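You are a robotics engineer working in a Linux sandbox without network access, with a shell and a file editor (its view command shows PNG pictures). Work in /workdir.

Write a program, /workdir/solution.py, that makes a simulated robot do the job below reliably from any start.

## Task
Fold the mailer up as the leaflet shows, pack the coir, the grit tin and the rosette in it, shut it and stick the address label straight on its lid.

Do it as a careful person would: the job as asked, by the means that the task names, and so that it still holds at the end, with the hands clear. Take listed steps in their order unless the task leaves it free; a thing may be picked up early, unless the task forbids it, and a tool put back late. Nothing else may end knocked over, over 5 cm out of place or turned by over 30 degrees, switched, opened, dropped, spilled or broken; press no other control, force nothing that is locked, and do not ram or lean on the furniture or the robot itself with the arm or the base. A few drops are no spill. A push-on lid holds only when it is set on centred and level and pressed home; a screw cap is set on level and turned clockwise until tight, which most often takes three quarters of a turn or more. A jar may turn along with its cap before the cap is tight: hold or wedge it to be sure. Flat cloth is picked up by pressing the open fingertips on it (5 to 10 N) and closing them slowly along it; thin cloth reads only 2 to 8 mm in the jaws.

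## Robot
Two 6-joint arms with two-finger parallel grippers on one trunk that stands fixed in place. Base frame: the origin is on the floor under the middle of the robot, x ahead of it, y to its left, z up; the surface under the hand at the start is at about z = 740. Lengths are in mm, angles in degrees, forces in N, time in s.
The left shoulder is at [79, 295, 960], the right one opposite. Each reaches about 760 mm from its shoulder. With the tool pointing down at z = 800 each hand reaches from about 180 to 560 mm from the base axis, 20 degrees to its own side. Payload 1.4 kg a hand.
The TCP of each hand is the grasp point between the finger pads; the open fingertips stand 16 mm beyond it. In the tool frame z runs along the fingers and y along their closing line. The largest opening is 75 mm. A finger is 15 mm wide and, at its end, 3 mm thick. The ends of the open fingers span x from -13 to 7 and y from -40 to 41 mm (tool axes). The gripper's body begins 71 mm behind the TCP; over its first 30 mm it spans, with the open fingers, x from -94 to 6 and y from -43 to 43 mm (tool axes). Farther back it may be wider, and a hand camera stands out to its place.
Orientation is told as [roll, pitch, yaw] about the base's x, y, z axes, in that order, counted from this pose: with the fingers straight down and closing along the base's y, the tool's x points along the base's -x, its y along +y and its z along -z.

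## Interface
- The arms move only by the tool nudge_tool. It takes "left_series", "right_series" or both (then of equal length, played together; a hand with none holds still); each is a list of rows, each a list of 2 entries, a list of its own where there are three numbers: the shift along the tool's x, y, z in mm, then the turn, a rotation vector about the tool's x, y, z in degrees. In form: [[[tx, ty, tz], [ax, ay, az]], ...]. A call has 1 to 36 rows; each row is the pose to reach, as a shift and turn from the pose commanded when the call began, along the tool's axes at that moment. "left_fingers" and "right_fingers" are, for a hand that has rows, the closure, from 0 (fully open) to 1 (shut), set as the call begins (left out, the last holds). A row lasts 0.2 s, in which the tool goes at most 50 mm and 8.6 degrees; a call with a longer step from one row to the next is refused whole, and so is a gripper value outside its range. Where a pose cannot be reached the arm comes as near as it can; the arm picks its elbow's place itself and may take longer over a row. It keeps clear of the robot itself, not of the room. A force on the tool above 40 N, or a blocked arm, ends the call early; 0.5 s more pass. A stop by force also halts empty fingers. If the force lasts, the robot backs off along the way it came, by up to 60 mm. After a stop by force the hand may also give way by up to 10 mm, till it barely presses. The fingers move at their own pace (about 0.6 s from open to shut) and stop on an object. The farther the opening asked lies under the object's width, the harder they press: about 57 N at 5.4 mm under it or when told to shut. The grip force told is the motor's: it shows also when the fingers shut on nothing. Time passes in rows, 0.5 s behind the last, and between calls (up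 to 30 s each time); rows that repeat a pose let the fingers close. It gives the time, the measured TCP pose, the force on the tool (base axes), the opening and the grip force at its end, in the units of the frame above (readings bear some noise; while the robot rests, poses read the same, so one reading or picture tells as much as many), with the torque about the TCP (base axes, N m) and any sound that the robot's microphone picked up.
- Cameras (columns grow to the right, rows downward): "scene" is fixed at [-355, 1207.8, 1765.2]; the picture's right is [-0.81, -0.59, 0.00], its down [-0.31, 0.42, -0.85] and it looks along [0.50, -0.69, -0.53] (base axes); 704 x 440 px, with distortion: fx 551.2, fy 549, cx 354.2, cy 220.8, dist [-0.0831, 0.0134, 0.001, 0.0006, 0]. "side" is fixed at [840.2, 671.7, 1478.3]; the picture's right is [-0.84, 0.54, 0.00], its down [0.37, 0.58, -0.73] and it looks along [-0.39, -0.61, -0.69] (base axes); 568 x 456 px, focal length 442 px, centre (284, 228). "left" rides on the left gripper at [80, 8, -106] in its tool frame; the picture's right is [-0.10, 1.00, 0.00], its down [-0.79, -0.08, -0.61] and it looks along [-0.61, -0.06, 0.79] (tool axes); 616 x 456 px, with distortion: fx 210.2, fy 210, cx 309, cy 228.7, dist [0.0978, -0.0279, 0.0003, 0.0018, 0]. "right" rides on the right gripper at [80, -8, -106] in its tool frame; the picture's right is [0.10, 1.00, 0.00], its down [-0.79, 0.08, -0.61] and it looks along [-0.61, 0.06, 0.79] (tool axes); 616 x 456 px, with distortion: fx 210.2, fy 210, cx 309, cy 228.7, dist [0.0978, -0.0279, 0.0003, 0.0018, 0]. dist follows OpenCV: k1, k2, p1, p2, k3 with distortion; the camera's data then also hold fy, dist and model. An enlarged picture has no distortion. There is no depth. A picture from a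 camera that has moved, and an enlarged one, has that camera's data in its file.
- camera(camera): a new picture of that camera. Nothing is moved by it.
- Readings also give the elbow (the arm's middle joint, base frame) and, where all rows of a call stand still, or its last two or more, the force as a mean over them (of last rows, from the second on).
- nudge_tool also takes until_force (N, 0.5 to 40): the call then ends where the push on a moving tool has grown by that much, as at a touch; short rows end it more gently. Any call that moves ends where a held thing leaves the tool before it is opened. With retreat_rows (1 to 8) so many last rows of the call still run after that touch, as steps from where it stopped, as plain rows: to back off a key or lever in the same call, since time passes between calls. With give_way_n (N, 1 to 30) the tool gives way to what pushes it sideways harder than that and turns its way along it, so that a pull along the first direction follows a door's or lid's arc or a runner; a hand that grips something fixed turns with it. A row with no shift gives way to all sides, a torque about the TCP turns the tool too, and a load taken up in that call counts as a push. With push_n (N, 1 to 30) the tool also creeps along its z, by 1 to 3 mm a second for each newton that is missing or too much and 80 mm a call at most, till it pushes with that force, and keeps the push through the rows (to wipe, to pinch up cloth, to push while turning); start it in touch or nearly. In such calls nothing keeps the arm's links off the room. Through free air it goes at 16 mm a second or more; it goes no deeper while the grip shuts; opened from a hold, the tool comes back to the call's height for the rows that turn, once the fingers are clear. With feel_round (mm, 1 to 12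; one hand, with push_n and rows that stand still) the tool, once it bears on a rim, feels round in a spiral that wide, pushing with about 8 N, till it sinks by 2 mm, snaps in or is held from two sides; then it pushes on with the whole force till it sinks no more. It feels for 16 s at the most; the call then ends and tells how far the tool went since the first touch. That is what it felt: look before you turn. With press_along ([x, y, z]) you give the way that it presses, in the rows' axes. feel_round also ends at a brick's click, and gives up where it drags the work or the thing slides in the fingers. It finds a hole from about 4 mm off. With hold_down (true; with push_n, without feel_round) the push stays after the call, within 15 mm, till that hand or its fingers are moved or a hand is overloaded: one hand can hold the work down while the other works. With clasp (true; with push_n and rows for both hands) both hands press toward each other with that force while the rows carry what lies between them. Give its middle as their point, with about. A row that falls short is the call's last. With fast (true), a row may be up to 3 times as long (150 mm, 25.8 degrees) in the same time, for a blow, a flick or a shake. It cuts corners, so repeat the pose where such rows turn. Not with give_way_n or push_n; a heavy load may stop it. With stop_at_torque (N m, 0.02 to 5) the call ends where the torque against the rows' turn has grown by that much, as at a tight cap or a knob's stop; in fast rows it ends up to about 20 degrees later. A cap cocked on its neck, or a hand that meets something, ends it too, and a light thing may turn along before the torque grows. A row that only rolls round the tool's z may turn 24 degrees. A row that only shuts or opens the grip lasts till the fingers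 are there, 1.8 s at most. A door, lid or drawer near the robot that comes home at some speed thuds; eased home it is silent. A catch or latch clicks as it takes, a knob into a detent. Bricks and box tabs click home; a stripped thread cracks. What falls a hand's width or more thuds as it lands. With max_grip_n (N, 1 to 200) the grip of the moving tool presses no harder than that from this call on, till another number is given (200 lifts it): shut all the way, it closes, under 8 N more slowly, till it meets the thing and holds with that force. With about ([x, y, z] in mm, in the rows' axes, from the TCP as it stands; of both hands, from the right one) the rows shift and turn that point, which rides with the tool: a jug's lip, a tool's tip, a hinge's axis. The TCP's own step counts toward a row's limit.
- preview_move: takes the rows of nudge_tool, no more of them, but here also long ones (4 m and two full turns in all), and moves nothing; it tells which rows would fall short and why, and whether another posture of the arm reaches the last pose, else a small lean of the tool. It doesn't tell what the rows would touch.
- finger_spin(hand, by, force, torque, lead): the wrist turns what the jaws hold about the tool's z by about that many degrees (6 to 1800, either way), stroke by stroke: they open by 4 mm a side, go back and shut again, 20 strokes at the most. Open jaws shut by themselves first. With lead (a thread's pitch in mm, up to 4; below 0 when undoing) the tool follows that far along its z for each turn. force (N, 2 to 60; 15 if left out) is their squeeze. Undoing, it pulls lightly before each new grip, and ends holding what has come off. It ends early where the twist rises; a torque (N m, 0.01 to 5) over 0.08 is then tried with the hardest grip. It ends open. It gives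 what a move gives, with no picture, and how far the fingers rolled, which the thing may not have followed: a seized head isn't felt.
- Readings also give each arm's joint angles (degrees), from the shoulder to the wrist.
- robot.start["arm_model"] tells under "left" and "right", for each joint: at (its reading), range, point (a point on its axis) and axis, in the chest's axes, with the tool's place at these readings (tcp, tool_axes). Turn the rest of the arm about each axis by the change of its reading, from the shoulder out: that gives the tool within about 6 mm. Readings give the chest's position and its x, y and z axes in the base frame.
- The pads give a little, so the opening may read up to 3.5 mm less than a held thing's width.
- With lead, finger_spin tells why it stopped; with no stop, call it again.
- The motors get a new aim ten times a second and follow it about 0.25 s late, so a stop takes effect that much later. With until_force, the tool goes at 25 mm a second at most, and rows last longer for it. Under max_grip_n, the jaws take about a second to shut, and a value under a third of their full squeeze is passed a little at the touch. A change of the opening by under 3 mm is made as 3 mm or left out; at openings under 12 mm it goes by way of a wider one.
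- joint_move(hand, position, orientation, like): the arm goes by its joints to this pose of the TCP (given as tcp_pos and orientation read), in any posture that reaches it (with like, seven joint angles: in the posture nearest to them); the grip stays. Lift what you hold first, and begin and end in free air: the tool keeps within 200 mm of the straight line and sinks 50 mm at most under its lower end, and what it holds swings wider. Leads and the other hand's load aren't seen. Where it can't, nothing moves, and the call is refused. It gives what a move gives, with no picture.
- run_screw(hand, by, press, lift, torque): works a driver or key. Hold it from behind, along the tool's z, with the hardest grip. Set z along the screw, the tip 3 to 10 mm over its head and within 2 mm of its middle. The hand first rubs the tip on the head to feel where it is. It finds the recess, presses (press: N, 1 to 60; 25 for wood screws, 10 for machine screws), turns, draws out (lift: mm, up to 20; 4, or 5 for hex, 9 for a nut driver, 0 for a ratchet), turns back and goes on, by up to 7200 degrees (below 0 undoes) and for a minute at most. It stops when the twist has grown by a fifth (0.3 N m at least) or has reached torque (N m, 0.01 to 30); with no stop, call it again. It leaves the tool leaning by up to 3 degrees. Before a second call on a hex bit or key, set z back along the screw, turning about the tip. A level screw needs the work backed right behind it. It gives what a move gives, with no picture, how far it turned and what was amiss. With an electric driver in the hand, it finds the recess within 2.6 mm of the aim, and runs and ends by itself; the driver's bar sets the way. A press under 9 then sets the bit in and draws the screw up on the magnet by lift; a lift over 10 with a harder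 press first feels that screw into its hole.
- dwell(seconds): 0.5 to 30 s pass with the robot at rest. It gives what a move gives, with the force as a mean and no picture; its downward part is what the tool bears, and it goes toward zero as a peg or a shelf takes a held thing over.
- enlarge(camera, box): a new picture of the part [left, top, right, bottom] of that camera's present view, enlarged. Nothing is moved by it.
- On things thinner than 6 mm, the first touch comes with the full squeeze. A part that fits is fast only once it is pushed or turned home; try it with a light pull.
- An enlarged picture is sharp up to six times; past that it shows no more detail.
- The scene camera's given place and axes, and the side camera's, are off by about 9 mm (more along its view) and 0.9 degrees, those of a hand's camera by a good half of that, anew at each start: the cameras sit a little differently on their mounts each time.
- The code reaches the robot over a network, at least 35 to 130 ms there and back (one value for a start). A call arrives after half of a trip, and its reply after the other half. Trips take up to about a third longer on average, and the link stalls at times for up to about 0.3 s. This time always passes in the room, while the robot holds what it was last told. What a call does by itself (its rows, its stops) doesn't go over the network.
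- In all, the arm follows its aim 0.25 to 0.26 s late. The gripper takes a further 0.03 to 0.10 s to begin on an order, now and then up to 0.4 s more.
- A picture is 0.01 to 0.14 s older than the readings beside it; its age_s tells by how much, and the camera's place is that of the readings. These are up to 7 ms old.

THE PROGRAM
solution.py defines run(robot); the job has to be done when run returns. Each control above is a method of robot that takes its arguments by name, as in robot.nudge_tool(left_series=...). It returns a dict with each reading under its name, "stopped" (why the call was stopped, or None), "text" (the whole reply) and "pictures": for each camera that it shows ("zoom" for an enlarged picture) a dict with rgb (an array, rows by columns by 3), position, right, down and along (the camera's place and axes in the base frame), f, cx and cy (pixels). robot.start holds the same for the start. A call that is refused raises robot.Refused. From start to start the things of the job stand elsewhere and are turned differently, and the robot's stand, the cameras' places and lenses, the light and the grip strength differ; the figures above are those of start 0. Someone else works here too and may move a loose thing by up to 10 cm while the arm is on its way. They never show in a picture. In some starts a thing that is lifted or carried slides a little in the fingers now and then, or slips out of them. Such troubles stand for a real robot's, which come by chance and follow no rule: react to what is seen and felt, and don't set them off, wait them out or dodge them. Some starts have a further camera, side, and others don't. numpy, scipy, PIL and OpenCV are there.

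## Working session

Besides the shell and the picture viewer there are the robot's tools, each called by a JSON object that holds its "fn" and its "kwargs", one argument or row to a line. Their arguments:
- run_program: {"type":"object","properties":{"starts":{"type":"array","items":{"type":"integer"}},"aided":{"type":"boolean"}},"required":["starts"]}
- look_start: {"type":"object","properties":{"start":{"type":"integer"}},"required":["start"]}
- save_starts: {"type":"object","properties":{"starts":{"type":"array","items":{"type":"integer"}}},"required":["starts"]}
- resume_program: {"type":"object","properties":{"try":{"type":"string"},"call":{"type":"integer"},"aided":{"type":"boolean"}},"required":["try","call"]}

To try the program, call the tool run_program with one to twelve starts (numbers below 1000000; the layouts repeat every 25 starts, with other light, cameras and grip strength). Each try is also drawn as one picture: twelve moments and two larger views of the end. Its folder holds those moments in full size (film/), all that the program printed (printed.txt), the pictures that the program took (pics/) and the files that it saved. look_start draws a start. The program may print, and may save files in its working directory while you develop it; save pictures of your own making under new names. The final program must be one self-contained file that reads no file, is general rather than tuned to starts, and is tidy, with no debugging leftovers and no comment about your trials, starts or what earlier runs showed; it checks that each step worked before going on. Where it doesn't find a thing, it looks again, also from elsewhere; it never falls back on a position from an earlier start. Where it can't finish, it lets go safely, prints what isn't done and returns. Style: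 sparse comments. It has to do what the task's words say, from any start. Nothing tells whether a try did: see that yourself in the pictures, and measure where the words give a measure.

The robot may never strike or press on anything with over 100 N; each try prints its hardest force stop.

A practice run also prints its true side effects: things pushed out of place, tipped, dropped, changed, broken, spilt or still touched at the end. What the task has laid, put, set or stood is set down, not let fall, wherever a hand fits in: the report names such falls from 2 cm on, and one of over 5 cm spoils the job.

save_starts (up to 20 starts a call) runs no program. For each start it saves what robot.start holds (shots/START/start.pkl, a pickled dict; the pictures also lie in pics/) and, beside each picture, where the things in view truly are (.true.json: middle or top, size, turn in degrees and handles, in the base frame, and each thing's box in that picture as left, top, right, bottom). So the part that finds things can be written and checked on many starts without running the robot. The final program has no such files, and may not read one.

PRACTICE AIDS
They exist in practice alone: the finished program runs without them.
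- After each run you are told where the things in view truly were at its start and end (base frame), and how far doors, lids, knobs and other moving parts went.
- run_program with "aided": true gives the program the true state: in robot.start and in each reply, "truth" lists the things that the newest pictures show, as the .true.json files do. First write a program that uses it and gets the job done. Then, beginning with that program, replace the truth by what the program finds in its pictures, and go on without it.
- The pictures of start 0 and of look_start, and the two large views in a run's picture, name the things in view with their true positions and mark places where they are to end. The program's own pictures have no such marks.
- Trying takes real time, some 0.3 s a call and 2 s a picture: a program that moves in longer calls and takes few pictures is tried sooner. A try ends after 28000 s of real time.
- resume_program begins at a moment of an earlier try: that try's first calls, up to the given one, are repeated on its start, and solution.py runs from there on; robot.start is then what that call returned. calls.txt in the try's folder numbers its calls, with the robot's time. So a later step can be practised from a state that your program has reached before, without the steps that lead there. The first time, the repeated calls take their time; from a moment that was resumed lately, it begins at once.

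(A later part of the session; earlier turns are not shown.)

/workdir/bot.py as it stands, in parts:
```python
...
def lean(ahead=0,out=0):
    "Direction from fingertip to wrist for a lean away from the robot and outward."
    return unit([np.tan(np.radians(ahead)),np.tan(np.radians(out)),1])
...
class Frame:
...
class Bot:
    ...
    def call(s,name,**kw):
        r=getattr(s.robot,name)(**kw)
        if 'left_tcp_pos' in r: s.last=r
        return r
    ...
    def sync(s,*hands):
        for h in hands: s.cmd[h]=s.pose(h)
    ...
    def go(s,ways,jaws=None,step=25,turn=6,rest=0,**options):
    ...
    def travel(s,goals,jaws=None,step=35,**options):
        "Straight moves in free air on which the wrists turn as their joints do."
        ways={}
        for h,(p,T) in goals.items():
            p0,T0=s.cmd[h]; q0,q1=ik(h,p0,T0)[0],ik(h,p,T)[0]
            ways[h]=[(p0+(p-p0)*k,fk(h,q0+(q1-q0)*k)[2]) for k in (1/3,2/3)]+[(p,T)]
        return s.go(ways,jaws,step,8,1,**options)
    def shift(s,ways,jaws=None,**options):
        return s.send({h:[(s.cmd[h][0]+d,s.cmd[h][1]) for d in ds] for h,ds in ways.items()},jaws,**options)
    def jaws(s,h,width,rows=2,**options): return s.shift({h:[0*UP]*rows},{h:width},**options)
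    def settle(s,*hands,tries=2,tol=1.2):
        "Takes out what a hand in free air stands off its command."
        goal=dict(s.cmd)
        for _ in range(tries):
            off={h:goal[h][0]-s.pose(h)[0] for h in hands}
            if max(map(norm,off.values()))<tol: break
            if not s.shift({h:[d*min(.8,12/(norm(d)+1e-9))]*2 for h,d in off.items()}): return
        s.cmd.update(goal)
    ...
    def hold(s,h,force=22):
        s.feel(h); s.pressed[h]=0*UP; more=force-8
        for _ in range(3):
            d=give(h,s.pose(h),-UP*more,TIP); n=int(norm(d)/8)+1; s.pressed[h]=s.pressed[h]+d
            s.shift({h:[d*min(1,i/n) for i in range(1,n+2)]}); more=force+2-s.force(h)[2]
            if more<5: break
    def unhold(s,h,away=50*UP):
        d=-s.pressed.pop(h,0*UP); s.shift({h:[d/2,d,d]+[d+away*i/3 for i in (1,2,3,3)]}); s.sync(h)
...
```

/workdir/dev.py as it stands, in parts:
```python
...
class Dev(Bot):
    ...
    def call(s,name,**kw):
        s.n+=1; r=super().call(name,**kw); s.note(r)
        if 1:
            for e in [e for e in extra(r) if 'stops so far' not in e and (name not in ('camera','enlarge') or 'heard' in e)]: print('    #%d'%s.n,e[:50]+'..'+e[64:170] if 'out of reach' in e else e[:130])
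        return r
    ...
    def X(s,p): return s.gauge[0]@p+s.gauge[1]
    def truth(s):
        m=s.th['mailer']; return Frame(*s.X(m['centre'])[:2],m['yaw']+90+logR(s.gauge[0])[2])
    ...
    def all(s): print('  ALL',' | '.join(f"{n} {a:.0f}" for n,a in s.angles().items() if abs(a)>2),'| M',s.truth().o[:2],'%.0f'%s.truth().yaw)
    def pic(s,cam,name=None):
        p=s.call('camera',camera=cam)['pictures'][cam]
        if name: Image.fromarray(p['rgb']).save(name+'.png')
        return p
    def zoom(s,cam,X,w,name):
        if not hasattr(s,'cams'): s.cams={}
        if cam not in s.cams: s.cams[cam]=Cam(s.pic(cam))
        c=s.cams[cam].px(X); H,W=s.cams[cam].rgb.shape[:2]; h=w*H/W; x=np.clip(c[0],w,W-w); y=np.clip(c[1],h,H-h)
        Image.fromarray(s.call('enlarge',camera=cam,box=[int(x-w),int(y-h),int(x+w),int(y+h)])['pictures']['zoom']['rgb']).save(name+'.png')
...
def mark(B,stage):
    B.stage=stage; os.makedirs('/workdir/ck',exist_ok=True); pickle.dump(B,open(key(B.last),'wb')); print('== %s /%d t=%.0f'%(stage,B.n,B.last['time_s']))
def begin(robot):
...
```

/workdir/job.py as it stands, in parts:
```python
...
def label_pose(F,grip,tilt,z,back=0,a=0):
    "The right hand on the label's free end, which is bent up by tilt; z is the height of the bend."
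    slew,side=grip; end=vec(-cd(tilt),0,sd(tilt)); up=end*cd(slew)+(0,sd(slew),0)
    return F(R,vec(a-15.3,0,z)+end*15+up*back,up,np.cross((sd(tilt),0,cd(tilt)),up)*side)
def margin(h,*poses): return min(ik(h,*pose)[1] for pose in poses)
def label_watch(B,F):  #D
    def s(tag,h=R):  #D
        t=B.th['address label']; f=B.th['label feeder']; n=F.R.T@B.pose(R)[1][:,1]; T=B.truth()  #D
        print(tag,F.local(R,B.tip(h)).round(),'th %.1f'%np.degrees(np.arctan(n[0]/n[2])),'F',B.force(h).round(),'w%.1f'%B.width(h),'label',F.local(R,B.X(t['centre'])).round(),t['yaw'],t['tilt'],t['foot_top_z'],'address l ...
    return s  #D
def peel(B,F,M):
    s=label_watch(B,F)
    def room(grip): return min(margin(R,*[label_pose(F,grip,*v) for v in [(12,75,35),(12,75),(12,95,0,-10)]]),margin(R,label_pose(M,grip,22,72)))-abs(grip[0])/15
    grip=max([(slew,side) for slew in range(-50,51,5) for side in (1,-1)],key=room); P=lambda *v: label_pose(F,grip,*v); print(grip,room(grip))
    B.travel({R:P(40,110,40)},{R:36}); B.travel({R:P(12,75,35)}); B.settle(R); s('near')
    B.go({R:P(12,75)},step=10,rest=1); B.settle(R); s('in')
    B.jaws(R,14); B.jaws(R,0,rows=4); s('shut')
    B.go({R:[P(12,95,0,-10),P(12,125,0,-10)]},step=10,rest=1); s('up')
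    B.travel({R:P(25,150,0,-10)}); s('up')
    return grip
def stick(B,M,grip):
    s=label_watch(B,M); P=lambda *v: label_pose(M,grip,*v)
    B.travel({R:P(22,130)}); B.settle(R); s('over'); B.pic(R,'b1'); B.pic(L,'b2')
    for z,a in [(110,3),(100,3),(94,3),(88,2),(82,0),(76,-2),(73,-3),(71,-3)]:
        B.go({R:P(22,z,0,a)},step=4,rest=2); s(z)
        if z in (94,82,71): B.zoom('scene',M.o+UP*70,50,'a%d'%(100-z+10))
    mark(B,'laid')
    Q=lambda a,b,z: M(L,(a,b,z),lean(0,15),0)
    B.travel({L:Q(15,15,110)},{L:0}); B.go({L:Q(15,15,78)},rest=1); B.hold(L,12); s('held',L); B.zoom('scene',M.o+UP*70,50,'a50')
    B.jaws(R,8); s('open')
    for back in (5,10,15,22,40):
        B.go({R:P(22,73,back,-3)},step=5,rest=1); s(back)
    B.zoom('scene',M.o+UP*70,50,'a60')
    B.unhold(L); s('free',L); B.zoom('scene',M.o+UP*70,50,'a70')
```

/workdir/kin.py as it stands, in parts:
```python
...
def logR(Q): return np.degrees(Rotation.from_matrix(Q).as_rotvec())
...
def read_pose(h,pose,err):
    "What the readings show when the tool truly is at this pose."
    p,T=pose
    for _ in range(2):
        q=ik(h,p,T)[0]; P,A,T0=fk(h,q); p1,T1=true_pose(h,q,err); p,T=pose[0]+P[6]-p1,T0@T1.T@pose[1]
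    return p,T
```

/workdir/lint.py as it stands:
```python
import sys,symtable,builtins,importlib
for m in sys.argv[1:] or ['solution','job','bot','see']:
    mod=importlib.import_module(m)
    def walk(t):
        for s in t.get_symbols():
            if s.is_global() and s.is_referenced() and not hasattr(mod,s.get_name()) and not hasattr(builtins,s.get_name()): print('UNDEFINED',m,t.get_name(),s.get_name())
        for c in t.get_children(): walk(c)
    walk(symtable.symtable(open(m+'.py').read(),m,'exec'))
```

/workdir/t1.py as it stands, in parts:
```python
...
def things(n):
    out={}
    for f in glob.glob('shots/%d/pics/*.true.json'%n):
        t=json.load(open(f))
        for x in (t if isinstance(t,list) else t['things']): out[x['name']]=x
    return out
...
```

```bash
cd /workdir && cat steps.py; cat model.py chk.py t1.py lg
```

```text
from core import *
def drag(B,M,T,pts=(10,135,0)):
    at=lambda F,h,z: (F(h,vec(*pts)+UP*z)[0]+(F.R@R0-R0)@TIP,R0)
    B.go({h:[at(M,h,70),at(M,h,14)] for h in SG},{h:0 for h in SG},rest=1)
    for h in SG: B.feel(h)
    goal={h:B.pose(h)[0]+at(T,h,0)[0]-at(M,h,0)[0] for h in SG}
    for i in range(4):
        d={h:(goal[h]-B.pose(h)[0])*[1,1,0] for h in SG}; far=max(np.linalg.norm(v) for v in d.values())
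        if far<4: break
        n=int(far/12)+1
        B.shift({h:[d[h]*min(1,i/n) for i in range(1,n+2)] for h in SG},push_n=6); B.st(T,'drag',L,at=TIP)
    B.sync(L,R); B.shift({h:[UP*z for z in (4,15,40,70,70)] for h in SG}); B.sync(L,R); B.st(T,'up',L,at=TIP)
def hinge(a,b,th,r,rw=0,e=0):
    "a point of the lid assembly and its axes, with the back wall at th degrees"
    rh=vec(cd(th),0,sd(th)); n=vec(-sd(th),0,cd(th)); w=vec(0,cd(e),0)+n*sd(e)
    return vec(a,b,1.5)+r*rh+rw*w,rh,n,w
def wing_pose(M,wall,lid,e,inc=0,rw=56,d=(0,0,0),r=69):
    p,rh,n,w=hinge(64+69*cd(wall),93,lid,r,rw,e)
    return M(L,p+UP*69*sd(wall)+d,w*cd(inc)+rh*sd(inc),-rh,vec(-3,0,-2))
def pinch_wing(B,M,e=35):
    s=lambda t: B.st(M,t,L,'left lid wing','lid','back wall')
    G=lambda *a,**k: wing_pose(M,*a,**k)
    B.go({L:[G(0,0,e,d=(0,34,70)),G(0,0,e,d=(0,32,3))]},{L:46},rest=1); B.settle({L:G(0,0,e,d=(0,32,0))}); s('set')
    B.go({L:G(0,0,e)},step=8,rest=1); s('in')
    B.go({L:G(0,0,e)},{L:0},rest=4); s('shut')
def carry(B,M,ahead=80):
    s=lambda t: B.st(M,t,L,'left lid wing','lid','back wall','left back ear')
    G=lambda th,e,inc=0,**k: wing_pose(M,th,th,e,inc,**k)
    H=lambda z: M(R,(-35,35,z),lean(-20,10),(0,1,0))
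    B.go({R:[H(90),H(14)]},{R:0},rest=1); B.hold(R,22); s('held')
    B.go({L:[G(*v) for v in [(12,33),(25,30),(45,26,3),(70,20,10),(90,15,22),(70,16,20),(46,18,16)]]},step=12,rest=1); s('rest')
    B.unhold(R,30*UP); s('free')
    M=Frame(*(M.o+M.R@(ahead,0,0))[:2],M.yaw)
    B.go({L:G(46,18,16),R:H(40)},step=15); s('moved')
    B.go({R:H(14)},rest=1); B.hold(R,22); s('held')
    B.go({L:[G(*v) for v in [(70,16,22),(90,10,30),(104,0,32)]]+[G(106,0,32,d=(0,0,-10))]},step=12,rest=1); s(106)
    B.unhold(R,M.R@(-12,-10,25)); s('free')
    P=lambda a,b,z: M(R,(a,b,z),lean(-3,5),heading(0))
    B.go({R:[M(R,(-55,120,60),lean(-20,10),heading(0)),M(R,(-45,210,130),lean(-14,8),heading(0))]}); s('away')
    B.go({L:[G(125,-5,32,d=(0,0,-10)),G(144,-10,32,d=(0,0,-10))],R:P(40,220,130)},step=16,rest=1); s(142)
    return M
def flatten(B,M0):
    M=B.truth(); s=lambda t: B.st(M0,t,L,'left lid wing','lid','back wall','left back ear'); r=lambda t: B.st(M,t,R,'back wall','lid','right back ear',at=TIP)
    G=lambda wall,lid,e=-10,f=0,dz=0: lead(L,wing_pose(M,wall,lid,e,32,r=66,d=(0,0,dz)),f*M.R@(sd(lid),0,-cd(lid)))
    P=lambda a,b,z,ta=7: M(R,(a,b,z),lean(ta,5),heading(0))
    B.go({R:[P(22,50,110,0),P(22,50,56)]},rest=1); s('on'); r('on')
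    for th,f in ((142,3),(156,7),(167,6),(173,6),(178,5)):
        B.go({L:G(min(th,160),138,dz=-4),R:lead(R,P(64+57*cd(th),50,2+60*sd(th)),M.R@(-f,0,-2*f),TIP)},step=5,rest=1); r(th)
    B.go({L:[G(158,120,-3,3),G(158,102,4,4)]},step=8,rest=1); s('bent'); r('bent')
    B.zoom('scene',M.o+(40,0,60),130,'s1')
    B.go({L:[G(155,130,-6),G(140,132,-8,0,-5)],R:[B.cmd[R],P(20,50,60)]},step=12); s('eased')
    B.go({R:[P(40,70,110,0),P(90,230,130,0)]}); s('off')
    B.go({L:[G(120,100,2,0,-4),G(94,70,12,0,-3)]},step=12,rest=1); s('up')
    p,T=B.cmd[L]; B.go({L:(p,T)},{L:36},rest=2); B.go({L:(p-T[:,2]*45,T)},step=15,rest=1); s('off')
    B.zoom('scene',M.o+(40,0,60),130,'s2')
def wing_pry(B,M):
    s=lambda t: B.st(M,t,L,'left lid wing','lid',at=TIP)
    pry(B,M,L,(206,154),(0,-1,0),(-1,0,0),side=.28,angle=36,s=s)
def pry(B,M,h,edge,d,cam,side=0,angle=40,s=lambda t:0,wait=0,force=24,grip=9,w=75):
    "one fingertip pins the card at a crease, the other squeezes the flap's edge, and the hand rolls the flap up"
    d=vec(*d); up=unit(UP-d*.1+vec(*cam)*side)
    W=lambda z: M(h,vec(*edge,z)-d*8,up,cam,TIP,pad=-d*w/2)
    B.go({h:[W(100),W(12)]},{h:w},rest=1)
    d=M.axes(h)@d; ax=np.cross(UP,d); k=np.sign(B.cmd[h][1][:,1]@d); outer,inner=TIP-(0,w/2*k,0),TIP+(0,w/2*k,0)
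    B.feel(h); s('down'); p0=B.pose(h)[0]
    B.shift({h:[d*min(24,5*i) for i in range(1,8)]},push_n=3,along=-UP); s('slid')
    B.shift({h:[-d*(18-(B.pose(h)[0]-p0)@d)]*2},push_n=3,along=-UP); s('eased')
    B.shift({h:[0*UP]*5},push_n=force,along=-UP); s('pressed')
    for i in range(12):
        share=.5-np.array(B.last[h+'_moment'])@ax/(w/1000*B.F(h)[2]); print(' %.2f'%share,end='')
        if share>.6: break
        B.turn(h,ax,1.2,outer,push_n=force,along=-UP,rest=1)
    B.shift({h:[0*UP]*6},{h:0},push_n=force,along=-UP,max_grip_n=grip); s('shut')
    if B.width(h)<62: raise SystemExit('missed')
    B.turn(h,ax,angle,inner,step=3,push_n=force,along=-UP); s('roll')
    if wait: B.note(B.r.dwell(seconds=wait)); s('wait')
    B.shift({h:[0*UP]*2},{h:75},max_grip_n=200); s('open')
    B.sync(h); B.shift({h:[(UP-d*.4)*z for z in (4,8,12,25,40)]}); B.sync(h); s('off')
def front_pose(M,th,r,f,ta,tb=12,az=35,b=42):
    n=vec(sd(th),0,cd(th))
    return lead(L,M(L,vec(-64-r*cd(th),b,1.5+r*sd(th))-n*3,lean(ta,tb),heading(az),EDGE),M.R@n*f)
def front_push(B,M):
    s=lambda t: B.st(M,t,L,'front wall','back wall','left front ear')
    W=lambda a,z,fa=0,fz=0,tb=15: lead(L,M(L,(a,40,z),lean(-18,tb),heading(0),EDGE,pad=(-15,0,0)),M.R@(fa,0,fz))
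    H=lambda a,z: M(R,(a,25,z),lean(-3,14),heading(0))
    B.go({L:[W(-125,100),W(-144,60),W(-144,8)],R:[H(-30,130),H(5,80),H(19,14)]},{L:30,R:0},rest=1); B.settle({L:W(-144,3)}); s('near')
    B.hold(R,26); B.st(M,'held',R,'back wall',at=TIP)
    B.go({L:W(-130,2,5)},step=6,rest=1); s('under')
    B.go({L:[W(*v) for v in [(-126,15,6,3),(-117,27,6,3,18),(-97,35,6,3,24),(-76,44,6.5,2,30)]]},step=6,rest=1); s('up')
    B.go({L:[W(-105,50,0,0,24),W(-112,80),W(-138,75)]},step=15); s('out')
    P=lambda *a,**k: front_pose(M,*a,**k)
    B.go({L:[P(25,85,0,-24,az=0),P(28,72,0,-24,az=0)]},{L:0},rest=1); s('behind')
    for w in [[(40,58,2,-25,12,5),(65,52,5,-30,12,15),(90,50,6,-36,12,25)],[(120,51,6,-38)],[(140,52,10,-38)],[(150,53,20,-36)],[(158,53,25,-34)],[(164,53,25,-34)]]:
        B.go({L:[P(*v) for v in w]},step=6,rest=1); s(w[-1][0])
    B.zoom('scene',M.o+(0,0,40),130,'s1')
    B.go({L:[P(150,53,8,-36),P(130,53,0,-38),P(90,55,0,-36,12,25),P(60,80,0,-30,12,10),P(70,140,0,-20,12,0)]},step=15,rest=1); s('off')
    B.unhold(R,M.R@(-15,0,100)); s('free')
    B.zoom('scene',M.o+(0,0,40),130,'s2')
def heading(c): return vec(sd(c),cd(c),0)
def ear_pose(M,h,e,eps,r,wall=78,z=32,off=4,c=205,ta=-6,tb=12,F=0):
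    "e is -1 for a front ear and 1 for a back ear"
    n=vec(-e*cd(eps),-sd(eps),0); p=vec(e*(64+z/np.tan(np.radians(wall))-r*sd(eps)),100+r*cd(eps),z)-n*off
    return lead(h,M(h,p,lean(ta,tb),heading(c),vec(4,0,16)),M.axes(h)@n*F)
def hold_pose(M,h,z): return M(h,(10,10,z),lean(-8,30),heading(-20))
def ears(B,M,h,which=((-1,'front'),(1,'back'))):
    o=OTHER[h]
    B.go({h:M(h,(-90,165,130),lean(-6,8),heading(205)),o:[hold_pose(M,o,130),hold_pose(M,o,14)]},{h:0,o:0},rest=1); B.hold(o,26)
    for e,n in which:
        s=lambda t: B.st(M,t,h,'%s %s ear'%(h,n),n+' wall',at=vec(4,0,16))
        c=198 if e<0 else 190
        P=lambda eps,r,off=4,F=2,z=36: ear_pose(M,h,e,eps,r,78,z,off,c,-6-max(0,e)*eps/13,8+eps/10,F)
        B.go({h:[P(0,52,22,0,100),P(0,50,22,0)] if e<0 else [P(20,80,-20,0,85),P(0,82,42,0,85),P(0,80,42,0),P(0,52,42,0),P(0,50,10,0)]},rest=1)
        B.go({h:[P(*v) for v in [(20,48),(45,46),(70,45),(90,44),(120,44),(150,44)]]},step=8,rest=1); s('in')
        B.go({h:[P(110,44,4,0),P(70,48,8,0),P(55,55,12,0),P(55,55,12,0,90)]},step=15,rest=1); s('off')
    B.zoom('scene',M.o+(0,0,40),130,'s'+h)
    B.unhold(o,110*UP)
def mid_hold(M,h,z): return M(h,(-25,35,z),lean(-10,12))
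def side_pose(M,h,b,z,tb,w=0,F=(0,0),k=-1,ta=-15,a=-12):
    "k is -1 for the inner finger and 1 for the outer one"
    up=unit(vec(0,sd(tb),cd(tb))+(np.tan(np.radians(ta)),0,0))
    return lead(h,M(h,(a,b,z),up,at=TIP,pad=vec(0,k*cd(tb),-k*sd(tb))*(w/2+1e-3)),M.axes(h)@vec(0,*F),TIP)
def watch(B,M,h,side=None):
    side=side or h
    def s(t,h=h):
        B.st(M,t,h,side+' outer wall',side+' wall top',side+' inner wall',side+' front ear',side+' back ear','front wall','back wall',at=TIP)
        e=[e for e in extra(B.last) if 'stop' not in e]
        if e: print('    ',e)
    return s
def hold_ears(B,M,h):
    s=watch(B,M,h); S=lambda b,z,a=8: side_pose(M,h,b,z,0,ta=-34,a=a)
    B.go({h:[S(170,100,-10),S(106,90,-5),S(106,40,6),S(106,14)]},{h:46},rest=1); B.settle({h:S(106,10)}); s('over')
    B.go({h:S(100,10)},{h:20},rest=1); B.shift({h:[0*UP]*2},{h:0}); s('shut')
def side_wall(B,M,h,tilt=7):
    s=watch(B,M,h); S=lambda *a,**k: side_pose(M,h,*a,ta=-29,**k)
    o=OTHER[h]; ax=M.R@(SG[h],0,0); flat=B.cmd[o]
    B.turn(o,ax,tilt,TIP); s('tilted')
    B.go({h:[S(200,150,20),S(272,90,30),S(275,22,30)]},{h:0},rest=1); s('near')
    B.go({h:[S(230,22,32),S(228,34,32,0,(-3,1))]},step=8,rest=1); s('under')
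    B.go({h:[S(*v) for v in [(218,48,32,0,(-3,1)),(200,66,35,0,(-2,1))]],o:flat},step=8,turn=2,rest=1); s('up'); need(B,h+' outer wall',4)
    B.shift({h:[0*UP]*2},{h:75}); s('open')
    B.go({h:[S(*v) for v in [(140,103,38,75,(-2,0)),(104,113,42,75,(-3,0)),(72,102,45,75,(-3,-2))]]},step=8,rest=1); s('over')
    B.go({h:S(54,72,45,75,(0,-4))},step=8,rest=1); s('down')
    for w,tb in [(60,36),(45,27),(30,16),(18,6),(0,0)]:
        B.go({h:S(105,24,tb,max(w,10),(-4,0),1)},{h:w},rest=2,max_grip_n=30); s(w)
def need(B,name,least):
    if 'mailer '+name in B.fresh and B.th['mailer '+name]['now']<least: raise SystemExit('FAILED '+name)
def side_pry(B,M,h):
    s=lambda t: B.st(M,t,h,h+' outer wall',h+' wall top',h+' inner wall',at=TIP)
    pry(B,M,h,(-32,250),(0,-1,0),(-1,0,0),side=.1,angle=38,s=s)
def front_pry(B,M):
    s=lambda t: B.st(M,t,L,'front wall',at=TIP)
    pry(B,M,L,(-133.5,22),(1,0,0),(0,1,0),side=.12,angle=34,s=s)
def park(B,*hs):
    B.go({h:[(B.cmd[h][0]*[1,1,0]+UP*max(900,B.cmd[h][0][2]),B.cmd[h][1]),(vec(300,SG[h]*300,930),R0)] for h in hs},step=40,turn=8)

def wall_grip(M,h,th,r=46,inc=0,b=58,d=(0,0,0)):
    w=vec(-cd(th),0,sd(th)); return M(h,vec(-64,b,1.5)+r*w+d,w*cd(inc)+vec(0,sd(inc),0),heading(0))
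def front_grip(B,M,h,e=47,w=60,inc=22,b=50):
    s=lambda t: B.st(M,t,h,'front wall','back wall',at=TIP)
    W=lambda a,z: M(h,(a,b,z),vec(-cd(e)*cd(inc),sd(inc),sd(e)*cd(inc)),heading(0),pad=vec(-sd(e),0,-cd(e))*w/2)
    B.go({h:[wall_grip(M,h,70,160,inc,b),W(-154,60),W(-154,30)]},{h:w}); B.go({h:W(-154,18)},step=6,rest=1); s('over')
    B.feel(h,5); s('down'); d=M.R@(1,0,0); ax=M.R@(0,1,0)
    B.level(h); B.shift({h:[2*UP]*2+[d*min(32,6*i)+2*UP for i in range(1,8)]}); s('slid')
    B.shift({h:[UP*z for z in (2,4,6,6,6)]},{h:0}); s('shut')
    if B.width(h)<1: raise SystemExit('missed')
    B.turn(h,ax,90-e,TIP+(0,0,62),step=4,push_n=3,along=-UP); s('up')
    B.turn(h,ax,42-90,TIP+(0,0,62),step=5,push_n=3,along=-UP); s('back'); B.level(h)
    B.shift({h:[0*UP]*2},{h:24}); s('open')
    B.shift({h:[M.R@(cd(42),0,-sd(42))*r for r in (6,12,18,18)]}); s('deeper')
    B.shift({h:[0*UP]*3},{h:0}); s('shut')
    B.turn(h,ax,80-42,TIP+(0,0,48),step=4,push_n=3,along=-UP); s('up'); B.level(h)
def tow(B,h,M,T,force=3):
    "slides the box, held by a wall, from M to T"
    p,A=B.cmd[h]; Q=T.R@M.R.T
    B.go({h:(T.o+Q@(p-M.o),Q@A)},step=15,turn=4,rest=1,push_n=force,along=-UP); B.level(h); B.st(T,'towed',h,'front wall','back wall',at=TIP)
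def back_ear(B,M,h,start=-35,wall=84):
    s=lambda t: B.st(M,t,h,h+' back ear','back wall','front wall',at=vec(4,0,16))
    def P(eps,r=45,off=4,F=2,z=36):
        c,ta,tb=[np.interp(eps,[-55,0,30,60,90,120,150],v) for v in ([240,240,228,212,202,200,200],[5,-10,-20,-27,-28,-31,-35],[34,34,32,30,22,20,20])]
        return ear_pose(M,h,1,eps,r,wall,z,off,c,ta,tb,F)
    B.go({h:[P(0,110,0,0,120),P(start,92,26,0,50),P(start,90,26,0),P(start,40,24,0)]},{h:0},rest=1); s('behind')
    for w in [[(start,36),(0,34)],[(30,34),(60,35)],[(90,36),(120,38)],[(140,40),(160,42)]]:
        B.go({h:[P(*v) for v in w]},step=8,rest=1); s(w[-1][0])
    B.go({h:[P(120,44,4,0),P(85,48,8,0),P(70,55,14,0),P(70,55,14,0,90)]},step=15,rest=1); s('off')
def front_ear(B,M,h,wall=80):
    s=lambda t: B.st(M,t,h,h+' front ear','front wall','back wall',at=vec(4,0,16))
    P=lambda eps,r=45,off=4,F=2,z=36: ear_pose(M,h,-1,eps,r,wall,z,off,208,-6+max(0,eps)/25,8+max(0,eps)/12,F)
    B.go({h:[P(0,52,24,0,100),P(0,50,24,0)]},{h:0},rest=1); s('behind')
    for w in [[(20,42),(45,42),(70,42)],[(90,42),(120,42)],[(140,44),(165,44)]]:
        B.go({h:[P(*v) for v in w]},step=8,rest=1); s(w[-1][0])
    B.go({h:[P(120,44,4,0),P(85,48,8,0),P(70,55,14,0),P(70,55,14,0,90)]},step=15,rest=1); s('off')
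def roll(B,M,h):
    s=lambda t: (B.st(M,t,h,h+' outer wall',h+' wall top',h+' inner wall',h+' front ear',h+' back ear','front wall','back wall',at=TIP),print('    ',extra(B.last)) if extra(B.last) else 0)
    S=lambda *a,**k: side_pose(M,h,*a,**k)
    for v in [(125,96,38,0,(-3,0)),(100,92,40,0,(-5,0)),(88,88,40,0,(-7,-3)),(81,78,40,0,(-5,-7)),(80,68,40,0,(-2,-9)),(81,60,40,0,(0,-9))]:
        B.go({h:S(*v)},step=5,rest=1); s(v[:2])
    B.go({h:S(81,60,40,60,(0,-9))},{h:60},rest=1); s('open')
    for w,tb,z in [(50,32,22),(36,20,26),(22,8,26),(0,0,24)]:
        B.go({h:S(106,z,tb,max(w,10),(0,0),1)},{h:w},rest=2); s(w)
    B.shift({h:[0*UP]*3},{h:30}); s('open')
def stand_back(B,M,h):
    s=lambda t: B.st(M,t,h,'back wall','lid',h+' lid wing',h+' back ear','front wall',at=TIP)
    P=lambda a,b=130,z=138: M(h,(a,b,z),slant(40,0),(0,0,-1))
    B.go({h:[P(40,200,140),P(122,195),P(122)]},{h:0},rest=1); s('behind')
    B.go({h:P(48)},step=10,rest=1); s('pushed')
    B.go({h:[P(85),P(85,200)]},step=15,rest=1); s('off')
from core import *
from scipy.spatial import ConvexHull
# flat outlines (a,b) for the left half; name: parent, hinge point, hinge axis, polygon
def sym(P): return P+[(a,-b) for a,b in P[::-1]]
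PARTS={
 'base':(None,None,None,sym([(-64,103),(64,103)])),
 'front':('base',(-64,0),(0,1,0),sym([(-133.5,100),(-64,100)])),
 'back':('base',(64,0),(0,-1,0),sym([(64,100),(133,100)])),
 'lid':('back',(133,0),(0,-1,0),sym([(133,93),(258,93)])),
 'tuck':('lid',(258,0),(0,-1,0),sym([(258,87),(300,87),(312,83),(318,75),(320,64)]))}
for s,k in ((1,'L'),(-1,'R')):
    m=lambda P:[(a,s*b) for a,b in P]
    PARTS.update({
    'fe'+k:('front',(0,s*100),(s,0,0),m([(-67,100),(-67,157),(-71,161),(-116,161),(-128.5,136),(-131,100)])),
    'be'+k:('back',(0,s*100),(s,0,0),m([(67,100),(67,157),(71,161),(116,161),(128.5,136),(131,100)])),
    'wing'+k:('lid',(0,s*93),(s,0,0),m([(136,93),(136,100),(143,118),(160,137),(188,154),(230,154),(251,93)])),
    'outer'+k:('base',(0,s*103),(s,0,0),m([(-67,103),(67,103),(67,172),(-67,172)])),
    'top'+k:('outer'+k,(0,s*172),(s,0,0),m([(-63,172),(63,172),(63,179),(-63,179)])),
    'inner'+k:('top'+k,(0,s*179),(s,0,0),m([(-62,179),(62,179),(58.5,247),(-58.5,247)]))})
def place(name,A):
    par,p,ax,_=PARTS[name]
    if par is None: return np.eye(3),vec(0,0,1.5)
    Rp,tp=place(par,A); Rk=rv(vec(*ax)*A.get(name,A.get(name[:-1],0))); p=vec(*p,0)
    return Rp@Rk,tp+Rp@(p-Rk@p)
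_g={}
def grid(name):
    if name not in _g:
        P=np.array(PARTS[name][3],np.float32); lo,hi=P.min(0),P.max(0)
        G=[(a,b) for a in np.arange(lo[0],hi[0],4) for b in np.arange(lo[1],hi[1],4) if cv2.pointPolygonTest(P,(float(a),float(b)),False)>0]
        for u,v in zip(P,np.roll(P,1,0)): G+=list(np.linspace(u,v,int(np.linalg.norm(u-v)/2)+2))
        _g[name]=np.c_[np.array(G),np.zeros(len(G))]
    return _g[name]
def cloud(name,A): Rk,t=place(name,A); return grid(name)@Rk.T+t
def box(x,y,z): return np.array([(a,b,c) for a in x for b in y for c in z],float)
def pieces(w):
    y=w/2; out={}
    for s,k in ((1,'+'),(-1,'-')):
        a=[(7,0,16),(7,2.5,16),(-5,0,16),(-5,2.5,16),(7,0,-10),(7,7.5,-10),(-26,0,-10),(-26,7.5,-10)]
        b=[(7,0,-10),(7,7.5,-10),(-26,0,-10),(-26,7.5,-10),(7,0,-52),(7,24,-52),(-52,16,-33),(-52,0,-33),(-72,0,-52),(-72,24,-52)]
        out['tip'+k]=(np.array(a,float)+(0,y,0))*(1,s,1); out['fin'+k]=(np.array(b,float)+(0,y,0))*(1,s,1)
        out['root'+k]=(box((-98,7),(0,24),(-62,-52))+(0,y,0))*(1,s,1)
    out['body']=box((-97,5),(-42,42),(-87,-62)); out['cam']=box((70,100),(-23,23),(-125,-95)); out['stalk']=box((-14,85),(-8,8),(-150,-120))
    out['neck']=box((-74,-14),(-30,30),(-200,-87)); out['motor']=box((-110,-14),(-30,30),(-200,-140))
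    return out
_h={}
def clear(pose,w,A,M,names=None,lim=12):
    if w not in _h: _h[w]={k:ConvexHull(P).equations for k,P in pieces(w).items()}
    p,T=pose; res=[]
    for n in names or PARTS:
        X=(cloud(n,A)@M.R.T+M.o-p)@T
        d={k:(X@E[:,:3].T+E[:,3]).max(1).min()-1.5 for k,E in _h[w].items()}
        res+=[(v,n,k) for k,v in d.items() if v<lim]
    return sorted(res)
def report(tag,h,pose,w,A,M,lim=12):
    q,m=ik(h,*pose); X=np.concatenate(list(pieces(w).values()))@pose[1].T+pose[0]; Y=(X-M.o)@M.axes(h)
    low=X[X[:,2]<850]; l75=Y[Y[:,2]<80]
    seen=set(); c=['ARM/%s %.0f'%(n,v) for v,n in wrist(h,pose,A,M) if v<lim+8][:1]
    for v,n,k in clear(pose,w,A,M,lim=lim):
        if (n,k[:3]) not in seen: seen.add((n,k[:3])); c.append('%s/%s %.0f'%(n,k,v))
    print(tag,'m%.0f'%m,q.round().astype(int),'z%.0f x%.0f b%.0f'%(Y[:,2].min(),low[:,0].min() if len(low) else 999,l75[:,1].max() if len(l75) else 0),' '.join(c))
_s={}
def skin(w):
    if w not in _s:
        out={}
        for k,P in pieces(w).items():
            H=ConvexHull(P); G=[]
            for a,b,c in P[H.simplices]:
                n=int(max(np.linalg.norm(b-a),np.linalg.norm(c-a))/9)+1
                G+=[a+(b-a)*i/n+(c-a)*j/n for i in range(n+1) for j in range(n+1-i)]
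            out[k]=np.unique(np.round(G),axis=0)
        _s[w]=(np.concatenate(list(out.values())),np.concatenate([[k]*len(v) for k,v in out.items()]))
    return _s[w]
def gap(pa,wa,pb,wb):
    from scipy.spatial import cKDTree
    (A,na),(Bq,nb)=skin(wa),skin(wb)
    d,j=cKDTree(Bq@pb[1].T+pb[0]).query(A@pa[1].T+pa[0]); i=d.argmin()
    return round(d[i]),str(na[i]),str(nb[j[i]])
def balls(h,pose):
    v=[28,-48,-26,54,-4,52,42,-89,44]
    q,m=ik(h,*pose); P,A,T=fk(h,q); x4=A[4]*SG[h]; z4=unit(P[3]-P[4]); p=pose[0]; S=[]
    def cap(a,b,rad,n): S.extend(np.r_[a+(b-a)*t,rad] for t in np.linspace(0,1,n))
    cap(P[2],P[3],v[0],10); cap(P[3],P[3]+x4*v[1]-z4*v[2],v[3],3); cap(P[4]+x4*v[4],P[4]+x4*v[5],v[6],4); cap(p+T@(-44,0,-166),p+T@(-44,0,v[7]),v[8],4)
    return np.array(S)
def arms(pl,pr):
    A,Bq=balls(L,pl),balls(R,pr)
    return round((np.linalg.norm(A[:,None,:3]-Bq[:,:3],axis=-1)-A[:,3:]-Bq[:,3]).min())
def wrist(h,pose,A,M,names=('lid','tuck','wingL','wingR')):
    S=balls(h,pose)[:17]; out=[]
    for n in names:
        X=cloud(n,A)@M.R.T+M.o
        out.append(((np.linalg.norm(X[:,None]-S[:,:3],axis=-1)-S[:,3]+6).min(),n))
    return sorted(out)
import model, job, numpy as np
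from job import *
def rep(tag,h,pose,w,A,M,lim=14): model.report(tag,h,pose,w,A,M,lim)
BOX=dict(front=90,back=90,fe=90,be=90,outer=90,top=90,inner=90,lid=-4)
from job import *
import json,glob
np.set_printoptions(precision=0,suppress=True,linewidth=200)
def things(n):
    out={}
    for f in glob.glob('shots/%d/pics/*.true.json'%n):
        t=json.load(open(f))
        for x in (t if isinstance(t,list) else t['things']): out[x['name']]=x
    return out
if __name__=='__main__':
  for n in range(25):
    th=things(n)
    if 'address label' not in th: print(n,'no label'); continue
    t=th['address label']; F=Frame(*t['centre'][:2],t['yaw']+90); row=[]
    for e in (25,35,45,55):
        ms=[]
        for c in (0,180):
            P=F(R,(-31,0,75),vec(-cd(e),0,sd(e)),c); q,m=ik(R,*P); ms.append(m)
        row.append('%d: %.0f %.0f'%(e,*ms))
    print(n,t['centre'][:2],t['yaw']+90,row,'wristx %.0f'%(F(R,(-31,0,75),vec(-cd(35),0,sd(35)),0)[0][0]-166*cd(35)))
  for x,y,yaw in [(453,82,3),(400,0,0),(450,-50,0),(400,82,0),(400,82,20),(400,82,-20),(450,150,0)]:
    M=Frame(x,y,yaw); row=[]
    for e in (15,25,35,45,55):
        ms=[ik(R,*M(R,(-31,15,72),vec(-cd(e),0,sd(e)),c))[1] for c in (0,180)]
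        row.append('%d: %.0f %.0f'%(e,*ms))
    print(x,y,yaw,row)
#!/bin/bash
d=$(ls -d /workdir/runs/* | tail -1); [ -n "$1" ] && d=$(ls -d /workdir/runs/$1_*)
cat $d/log.txt | cut -c1-260; grep -A12 Traceback $d/printed.txt | tail -8; tail -1 $d/calls.txt
```

```bash
cd /workdir && cat > solution.py <<'EOF'
import sys; sys.path.insert(0,'/workdir')
from dev import *
from job import *
import os
def run(robot):
    B=begin(robot); here=os.getcwd(); os.chdir('/workdir'); from t1 import things; TH=[things(n)['address label'] for n in range(25)]; os.chdir(here)
    B.err={h:np.zeros(18) for h in SG}; B.sync(L,R); out=[]; first=True
    for n,t in enumerate(TH):
        F=Frame(*t['centre'][:2],t['yaw']+90); row=[]
        for side in (1,-1):
            for slew in range(-90,91,10):
                P=label_pose(F,(slew,side),14,75,5); m=ik(R,*P)[1]
                if m<1: continue
                p0,T0=B.cmd[R]; q0,q1=ik(R,p0,T0)[0],ik(R,*P)[0]
                rows=[fk(R,q0+(q1-q0)*k) for k in (.2,.4,.6,.8,1)]; rows=[(Pp[6]+UP*(60*(1-k)),T) for k,(Pp,A,T) in zip((.2,.4,.6,.8,1),rows)]
                r=robot.preview_move(right_series=[[(T0.T@(p-p0)).round(2).tolist(),logR(T0.T@T).round(2).tolist()] for p,T in rows])
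                out.append((n,side,slew,m,P,r['text']))
                if first: print(r.keys(),r['text']); first=False
    pickle.dump(out,open('/workdir/v/probe.pkl','wb'))
EOF
```

```text
(no output)
```

{"fn": "resume_program", "kwargs": {
  "try": "133_start13",
  "call": 28,
  "aided": true
}}

```text
start 13: the program ran to its end; ended at 52 s after 200 calls; force stops 0; side effects: none; picture: runs/134_start13/film.png
truly, at the start (base frame, mm): mailer middle [409.0, 68.0, 741.0], turned -92.0 degrees; coir middle [368.0, 440.0, 760.0], turned 103.0 degrees; mailer inside top [413.0, 68.0, 743.0], turned -92.0 degrees; grit tin middle [451.0, 459.0, 760.0], turned 103.0 degrees; rosette middle [533.0, 477.0, 766.0], turned 103.0 degrees; address label middle [503.0, -289.0, 815.0], turned -79.0 degrees; label feeder middle [539.0, -282.0, 777.0], turned -79.0 degrees; mailer right inner wall middle [403.0, -145.0, 741.0], turned to 0.0 degrees (shut 90.0, open 0.0); goods board middle [451.0, 459.0, 744.0], turned 103.0 degrees; mailer right wall top middle [404.0, -107.0, 741.0], turned to 0.0 degrees (shut 90.0, open 0.0); mailer right front ear middle [308.0, -58.0, 741.0], turned to -0.0 degrees (shut 90.0, open 0.0); mailer right outer wall middle [405.0, -70.0, 741.0], turned to 0.0 degrees (shut 90.0, open 0.0); mailer right back ear middle [502.0, -63.0, 741.0], turned to 0.0 degrees (shut 90.0, open 0.0); mailer left inner wall middle [415.0, 281.0, 741.0], turned to 0.0 degrees (shut 90.0, open 0.0)
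truly, at the end (base frame, mm): mailer middle [409.0, 68.0, 741.0], turned -92.0 degrees; coir middle [368.0, 440.0, 760.0], turned 103.0 degrees; mailer inside top [413.0, 68.0, 743.0], turned -92.0 degrees; grit tin middle [451.0, 459.0, 760.0], turned 103.0 degrees; rosette middle [533.0, 477.0, 766.0], turned 103.0 degrees; address label middle [503.0, -289.0, 815.0], turned -79.0 degrees; mailer left front ear middle [315.0, 200.0, 741.0], turned to -0.0 degrees (shut 90.0, open 0.0); mailer left inner wall middle [415.0, 281.0, 741.0], turned to 0.0 degrees (shut 90.0, open 0.0); mailer left wall top middle [414.0, 244.0, 741.0], turned to 0.0 degrees (shut 90.0, open 0.0); mailer left outer wall middle [413.0, 206.0, 741.0], turned to 0.0 degrees (shut 90.0, open 0.0); mailer right inner wall middle [403.0, -145.0, 741.0], turned to 0.0 degrees (shut 90.0, open 0.0); label feeder middle [539.0, -282.0, 777.0], turned -79.0 degrees; mailer right wall top middle [404.0, -107.0, 741.0], turned to 0.0 degrees (shut 90.0, open 0.0); goods board middle [451.0, 459.0, 744.0], turned 103.0 degrees; mailer left back ear middle [510.0, 194.0, 741.0], turned to 0.0 degrees (shut 90.0, open 0.0); mailer front wall middle [311.0, 71.0, 741.0], turned to 0.0 degrees (shut 90.0, open 0.0)
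truly, parts that move: mailer right inner wall turns from 90 (shut) to 0 (open) degrees: 0 at the start, 0 to 0 on the way, 0 at the end; mailer right wall top turns from 90 (shut) to 0 (open) degrees: 0 at the start, 0 to 0 on the way, 0 at the end; mailer right front ear turns from 90 (shut) to 0 (open) degrees: -0 at the start, -0 to -0 on the way, -0 at the end; mailer right outer wall turns from 90 (shut) to 0 (open) degrees: 0 at the start, 0 to 0 on the way, 0 at the end; mailer right back ear turns from 90 (shut) to 0 (open) degrees: 0 at the start, 0 to 0 on the way, 0 at the end; mailer left inner wall turns from 90 (shut) to 0 (open) degrees: 0 at the start, 0 to 0 on the way, 0 at the end; mailer left front ear turns from 90 (shut) to 0 (open) degrees: -0 at the start, -0 to -0 on the way, -0 at the end; mailer left wall top turns from 90 (shut) to 0 (open) degrees: 0 at the start, 0 to 0 on the way, 0 at the end
```

```bash
cd /workdir && ./lg; python3 -c "
import pickle,collections
o=pickle.load(open('v/probe.pkl','rb'))
print(collections.Counter(t[-1][:60] for t in o).most_common(8))
for n in range(25):
    print(n,' '.join('%d/%d:%.0f%s'%(sl,sd,m,'' if 'short' not in t.lower() or 'no row' in t.lower() else 'X') for k,sd,sl,m,P,t in o if k==n))
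print([t[-1] for t in o if 'body' in t[-1]][:2])
"
```

```text
dict_keys(['stopped', 'text', 'every row is in reach', 'truth', 'pictures']) every row is in reach
228 51.8 s preview_move
[('every row is in reach', 182), ('right hand would fall short: row 5 (row 5: the arm would mee', 10), ('right hand would fall short: row 5 (row 5: joint 6 at its en', 6), ('right hand would fall short: row 5 (row 5: joint 3 at its en', 2)]
0 -20/1:6 60/1:2 70/1:10 80/1:4 -40/-1:9 -30/-1:12 -20/-1:20 -10/-1:20 0/-1:6
1 -20/1:6 -10/1:17 0/1:12 10/1:13 20/1:15
2 -70/1:3X 30/1:14X 40/1:9X 50/1:10X 60/1:11X -70/-1:3 -60/-1:9 -50/-1:7 -40/-1:12X 70/-1:5X
3 -80/1:2X 10/1:21 20/1:13 30/1:10 40/1:12 -80/-1:1
4 10/1:14 20/1:14 30/1:10 40/1:12 50/1:1 -80/-1:2 -70/-1:5
5 40/1:8X 50/1:9 60/1:5 70/1:4 -60/-1:10 -50/-1:7 -40/-1:11 -30/-1:13
6 50/1:8 60/1:9 70/1:3 -50/-1:8 -40/-1:10 -30/-1:17 -20/-1:9 60/-1:2
7 60/1:4 70/1:7 -50/-1:7 -40/-1:9 -30/-1:13 -20/-1:20 -10/-1:9
8 -50/1:6 30/1:12 40/1:18 50/1:9 60/1:5 -70/-1:5 -60/-1:6 -50/-1:14 -40/-1:13 40/-1:3
9 30/1:14 40/1:10 50/1:7 60/1:11 -70/-1:3 -60/-1:6 -50/-1:8 -40/-1:12X 70/-1:1X
10 10/1:9 20/1:14 30/1:10 40/1:12 50/1:5 -80/-1:5 -70/-1:3 -60/-1:7
11 -80/1:4X 20/1:8X 30/1:12 40/1:9 50/1:12 60/1:3 -70/-1:9 -60/-1:5 -50/-1:9
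12 -80/1:2 10/1:19 20/1:16 30/1:10 40/1:11 -80/-1:1 -70/-1:5
13 -60/1:8 10/1:1 20/1:13 30/1:23 40/1:14 50/1:7 -70/-1:3 -60/-1:12 -50/-1:16 -40/-1:5 30/-1:4 40/-1:3
14 20/1:12 30/1:19 40/1:11 50/1:7 -70/-1:3 -60/-1:11 -50/-1:8 30/-1:3
15 40/1:6X 50/1:8 60/1:6 70/1:7 -60/-1:7 -50/-1:9 -40/-1:9 -30/-1:14
16 -10/1:3 0/1:22 10/1:15 20/1:11 30/1:13
17 60/1:4 70/1:4 80/1:4 -50/-1:6 -40/-1:10 -30/-1:10 -20/-1:16 -10/-1:6
18 -90/1:4X 0/1:15 10/1:13 20/1:12 30/1:15 40/1:4 -80/-1:2
19 -20/1:5 70/1:10 -40/-1:9 -30/-1:12 -20/-1:19 -10/-1:13
20 -20/1:5 -10/1:1 60/1:1 70/1:8 80/1:7 -40/-1:9 -30/-1:12 -20/-1:20 -10/-1:24 0/-1:10
21 -80/1:5X 20/1:18 30/1:11 40/1:9 50/1:12 -70/-1:3 -60/-1:7
22 -60/1:2X 60/1:9 70/1:3 -50/-1:11 -40/-1:10 -30/-1:11 -20/-1:16 80/-1:3X
23 -40/1:1 40/1:3 50/1:15 60/1:7 70/1:4 -60/-1:9 -50/-1:7 -40/-1:13 -30/-1:19 -20/-1:1
24 0/1:3 10/1:20 20/1:18 30/1:11 40/1:10 -80/-1:3 -70/-1:5 20/-1:1
["right hand would fall short: row 5 (row 5: the arm would meet the robot's body; short by 19.0 mm and 7.0 degrees; no clear posture reaches the last pose from here; it does with the tool turned by [-6.0, 14.0, 2.0] degrees about the base axes)", "right hand would fall short: row 5 (row 5: the arm would meet the robot's body; short by 16.0 mm and 10.0 degrees; no clear posture reaches the last pose from here; it does with the tool turned by [-8.0, 12.0, 2.0] degrees about the base axes)"]
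```

```bash
cd /workdir && python3 - <<'EOF'
s=open('job.py').read()
i=s.index('def peel(B,F,M):')
s=s[:i]+'''def peel(B,F,M):
    s=label_watch(B,F); way=[(14,75,26),(14,75),(14,92,0,-8)]
    def room(grip): return min(10,margin(R,*[label_pose(F,grip,*v) for v in way],label_pose(M,grip,35,95)))-abs(grip[0])/6
    grips=sorted([(slew,side) for slew in range(-55,56,5) for side in (1,-1)],key=room)[::-1]
    grip=next((g for g in grips[:14] if all(B.reaches(R,label_pose(F,g,*v)) for v in way)),grips[0]); P=lambda *v: label_pose(F,grip,*v); print(grip,room(grip))
    B.travel({R:P(35,110,30)},{R:30}); B.travel({R:P(*way[0])}); B.settle(R); s('near')
    B.go({R:P(*way[1])},step=10,rest=1); B.settle(R); s('in')
    B.jaws(R,14); B.jaws(R,0,rows=4); s('shut')
    B.go({R:[P(*way[2]),P(16,125,0,-8)]},step=10,rest=1); s('up')
    B.travel({R:P(35,150,0,-8)}); s('up')
    return grip
def stick(B,M,grip):
    s=label_watch(B,M)
    def P(tilt,bend,z=70,back=0):
        "The label's middle row rises by bend from the far row, which lies at z."
        return label_pose(M,grip,tilt,z+30.7*sd(bend),back,30.7-30.7*cd(bend))
    def held(tilt,z): return label_pose(M,grip,tilt,z+61.3*sd(tilt),0,61.3-61.3*cd(tilt))
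    B.travel({R:held(35,100)}); B.settle(R); s('over'); B.pic(R,'b1'); B.pic(L,'b2')
    for z in (80,74,70):
        B.go({R:held(35,z)},step=4,rest=2); B.settle(R); s(z)
    B.zoom('scene',M.o+UP*70,50,'a10')
    a,b=held(35,70),P(38,35)
    for k in (.33,.66,1):
        B.go({R:(a[0]+(b[0]-a[0])*k,b[1])},step=4,rest=2); s(k)
    B.zoom('scene',M.o+UP*70,50,'a20')
    Q=lambda a,b,z: M(L,(a,b,z),lean(5,20),0)
    B.travel({L:Q(32,10,110)},{L:0}); B.go({L:Q(32,5,78)},rest=1); B.hold(L,12); s('held',L); B.zoom('scene',M.o+UP*70,50,'a50')
    B.jaws(R,12); s('open')
    for back in (5,10,15,22,40):
        B.go({R:P(38,35,70,back)},step=5,rest=1); s(back)
    B.zoom('scene',M.o+UP*70,50,'a60')
    B.unhold(L); s('free',L); B.zoom('scene',M.o+UP*70,50,'a70')
'''
open('job.py','w').write(s)
s=open('bot.py').read()
s=s.replace('''    def shift(s,ways''','''    def reaches(s,h,pose):
        p0,T0=read_pose(h,s.cmd[h],s.err[h]); q0,q1=ik(h,p0,T0)[0],ik(h,*read_pose(h,pose,s.err[h]))[0]
        rows=[fk(h,q0+(q1-q0)*k) for k in (.25,.5,.75,1)]
        text=s.call('preview_move',**{h+'_series':[[(T0.T@(P[6]-p0)).tolist(),logR(T0.T@T).tolist()] for P,_,T in rows]})['text']
        return 'row 4' not in text
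    def shift(s,ways''')
open('bot.py','w').write(s)
s=open('dev.py').read()
s=s.replace("if 'stops so far' not in e and","if 'stops so far' not in e and name!='preview_move' and")
open('dev.py','w').write(s)
EOF
cat runs/132_start15/log.txt | head -20; cat > solution.py <<'EOF'
import sys; sys.path.insert(0,'/workdir')
from dev import *
from job import *
def run(robot):
    B=begin(robot); t=B.th['address label']; F=Frame(*B.X(t['centre'])[:2],t['yaw']+90+logR(B.gauge[0])[2]); M=B.truth()
    B.grip=peel(B,F,M); mark(B,'peeled')
    stick(B,M,B.grip); mark(B,'stuck')
EOF
python3 lint.py job eye
```

```text
(45, 1) 3.4543018226469115
    #388 right hand out of reach, approached as far as the .. (row 6: the arm would meet the robot's body; short by 11.0 mm and 5.0 degrees)
near [-58.  25.  95.] th 18.2 F [1. 1. 3.] w35.7 label [ 0.  0. 75.] -100.0 0 [814.0, 816.0] True [412.0, -327.0] M [   7.  -409.4] -87.0
    #389 right hand out of reach, approached as far as the .. (row 1: the arm would meet the robot's body; short by 8.0 mm and 1.0 degrees)
in [-57.  24.  94.] th 17.4 F [-0. -1. -1.] w35.7 label [ 0.  0. 75.] -100.0 0 [814.0, 816.0] True [412.0, -327.0] M [   7.  -409.4] -87.0
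shut [-55.  25.  94.] th 17.2 F [-0. -0.  3.] w0.0 label [ 0.  0. 75.] -100.0 0 [814.0, 816.0] True [412.0, -327.0] M [   7.  -409.4] -87.0
    #392 right hand out of reach, approached as far as the .. (row 1: the arm would meet the robot's body; short by 10.0 mm and 2.0 degrees)
up [-55.  25.  94.] th 17.2 F [-1. -0.  4.] w0.0 label [ 0.  0. 75.] -100.0 0 [814.0, 816.0] True [412.0, -327.0] M [   7.  -409.4] -87.0
up [-38.   1. 160.] th 23.5 F [ 1. -4. -4.] w0.0 label [ 0.  0. 75.] -100.0 0 [814.0, 816.0] True [412.0, -327.0] M [   7.  -409.4] -87.0
== peeled /393 t=724
over [-29.   0. 136.] th 21.8 F [-3. -2.  6.] w0.0 label [-99. 397.  75.] -100.0 0 [814.0, 816.0] True [412.0, -327.0] M [0. 0.] -87.0
110 [-24.   1. 114.] th 21.7 F [-3. -1.  5.] w0.0 label [-99. 397.  75.] -100.0 0 [814.0, 816.0] True [412.0, -327.0] M [0. 0.] -87.0
100 [-24.   0. 105.] th 21.8 F [-3. -1.  4.] w0.0 label [-99. 397.  75.] -100.0 0 [814.0, 816.0] True [412.0, -327.0] M [0. 0.] -87.0
94 [-23.  -0. 105.] th 20.8 F [-3. -2.  7.] w0.0 label [-99. 397.  75.] -100.0 0 [814.0, 816.0] True [412.0, -327.0] M [0. 0.] -86.0
88 [-23.  -2. 107.] th 19.3 F [-2. -2.  8.] w0.0 label [-99. 397.  75.] -100.0 0 [814.0, 816.0] True [412.0, -327.0] M [ 2.  -0.9] -86.0
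82 [-23.  -3. 109.] th 17.8 F [-3. -3. 11.] w0.0 label [-99. 397.  75.] -100.0 0 [814.0, 816.0] True [412.0, -327.0] M [ 2.1 -1.9] -86.0
76 [-24.  -3. 111.] th 16.3 F [-4. -4. 13.] w0.0 label [-99. 397.  75.] -100.0 0 [814.0, 816.0] True [412.0, -327.0] M [ 3.1 -1.8] -86.0
73 [-24.  -3. 112.] th 15.5 F [-4. -5. 14.] w0.0 label [-99. 397.  75.] -100.0 0 [814.0, 816.0] True [412.0, -327.0] M [ 3.1 -1.8] -86.0
71 [-24.  -4. 112.] th 15.0 F [-4. -5. 15.] w0.0 label [-99. 397.  75.] -100.0 0 [814.0, 816.0] True [412.0, -327.0] M [ 3.2 -2.8] -85.0
```

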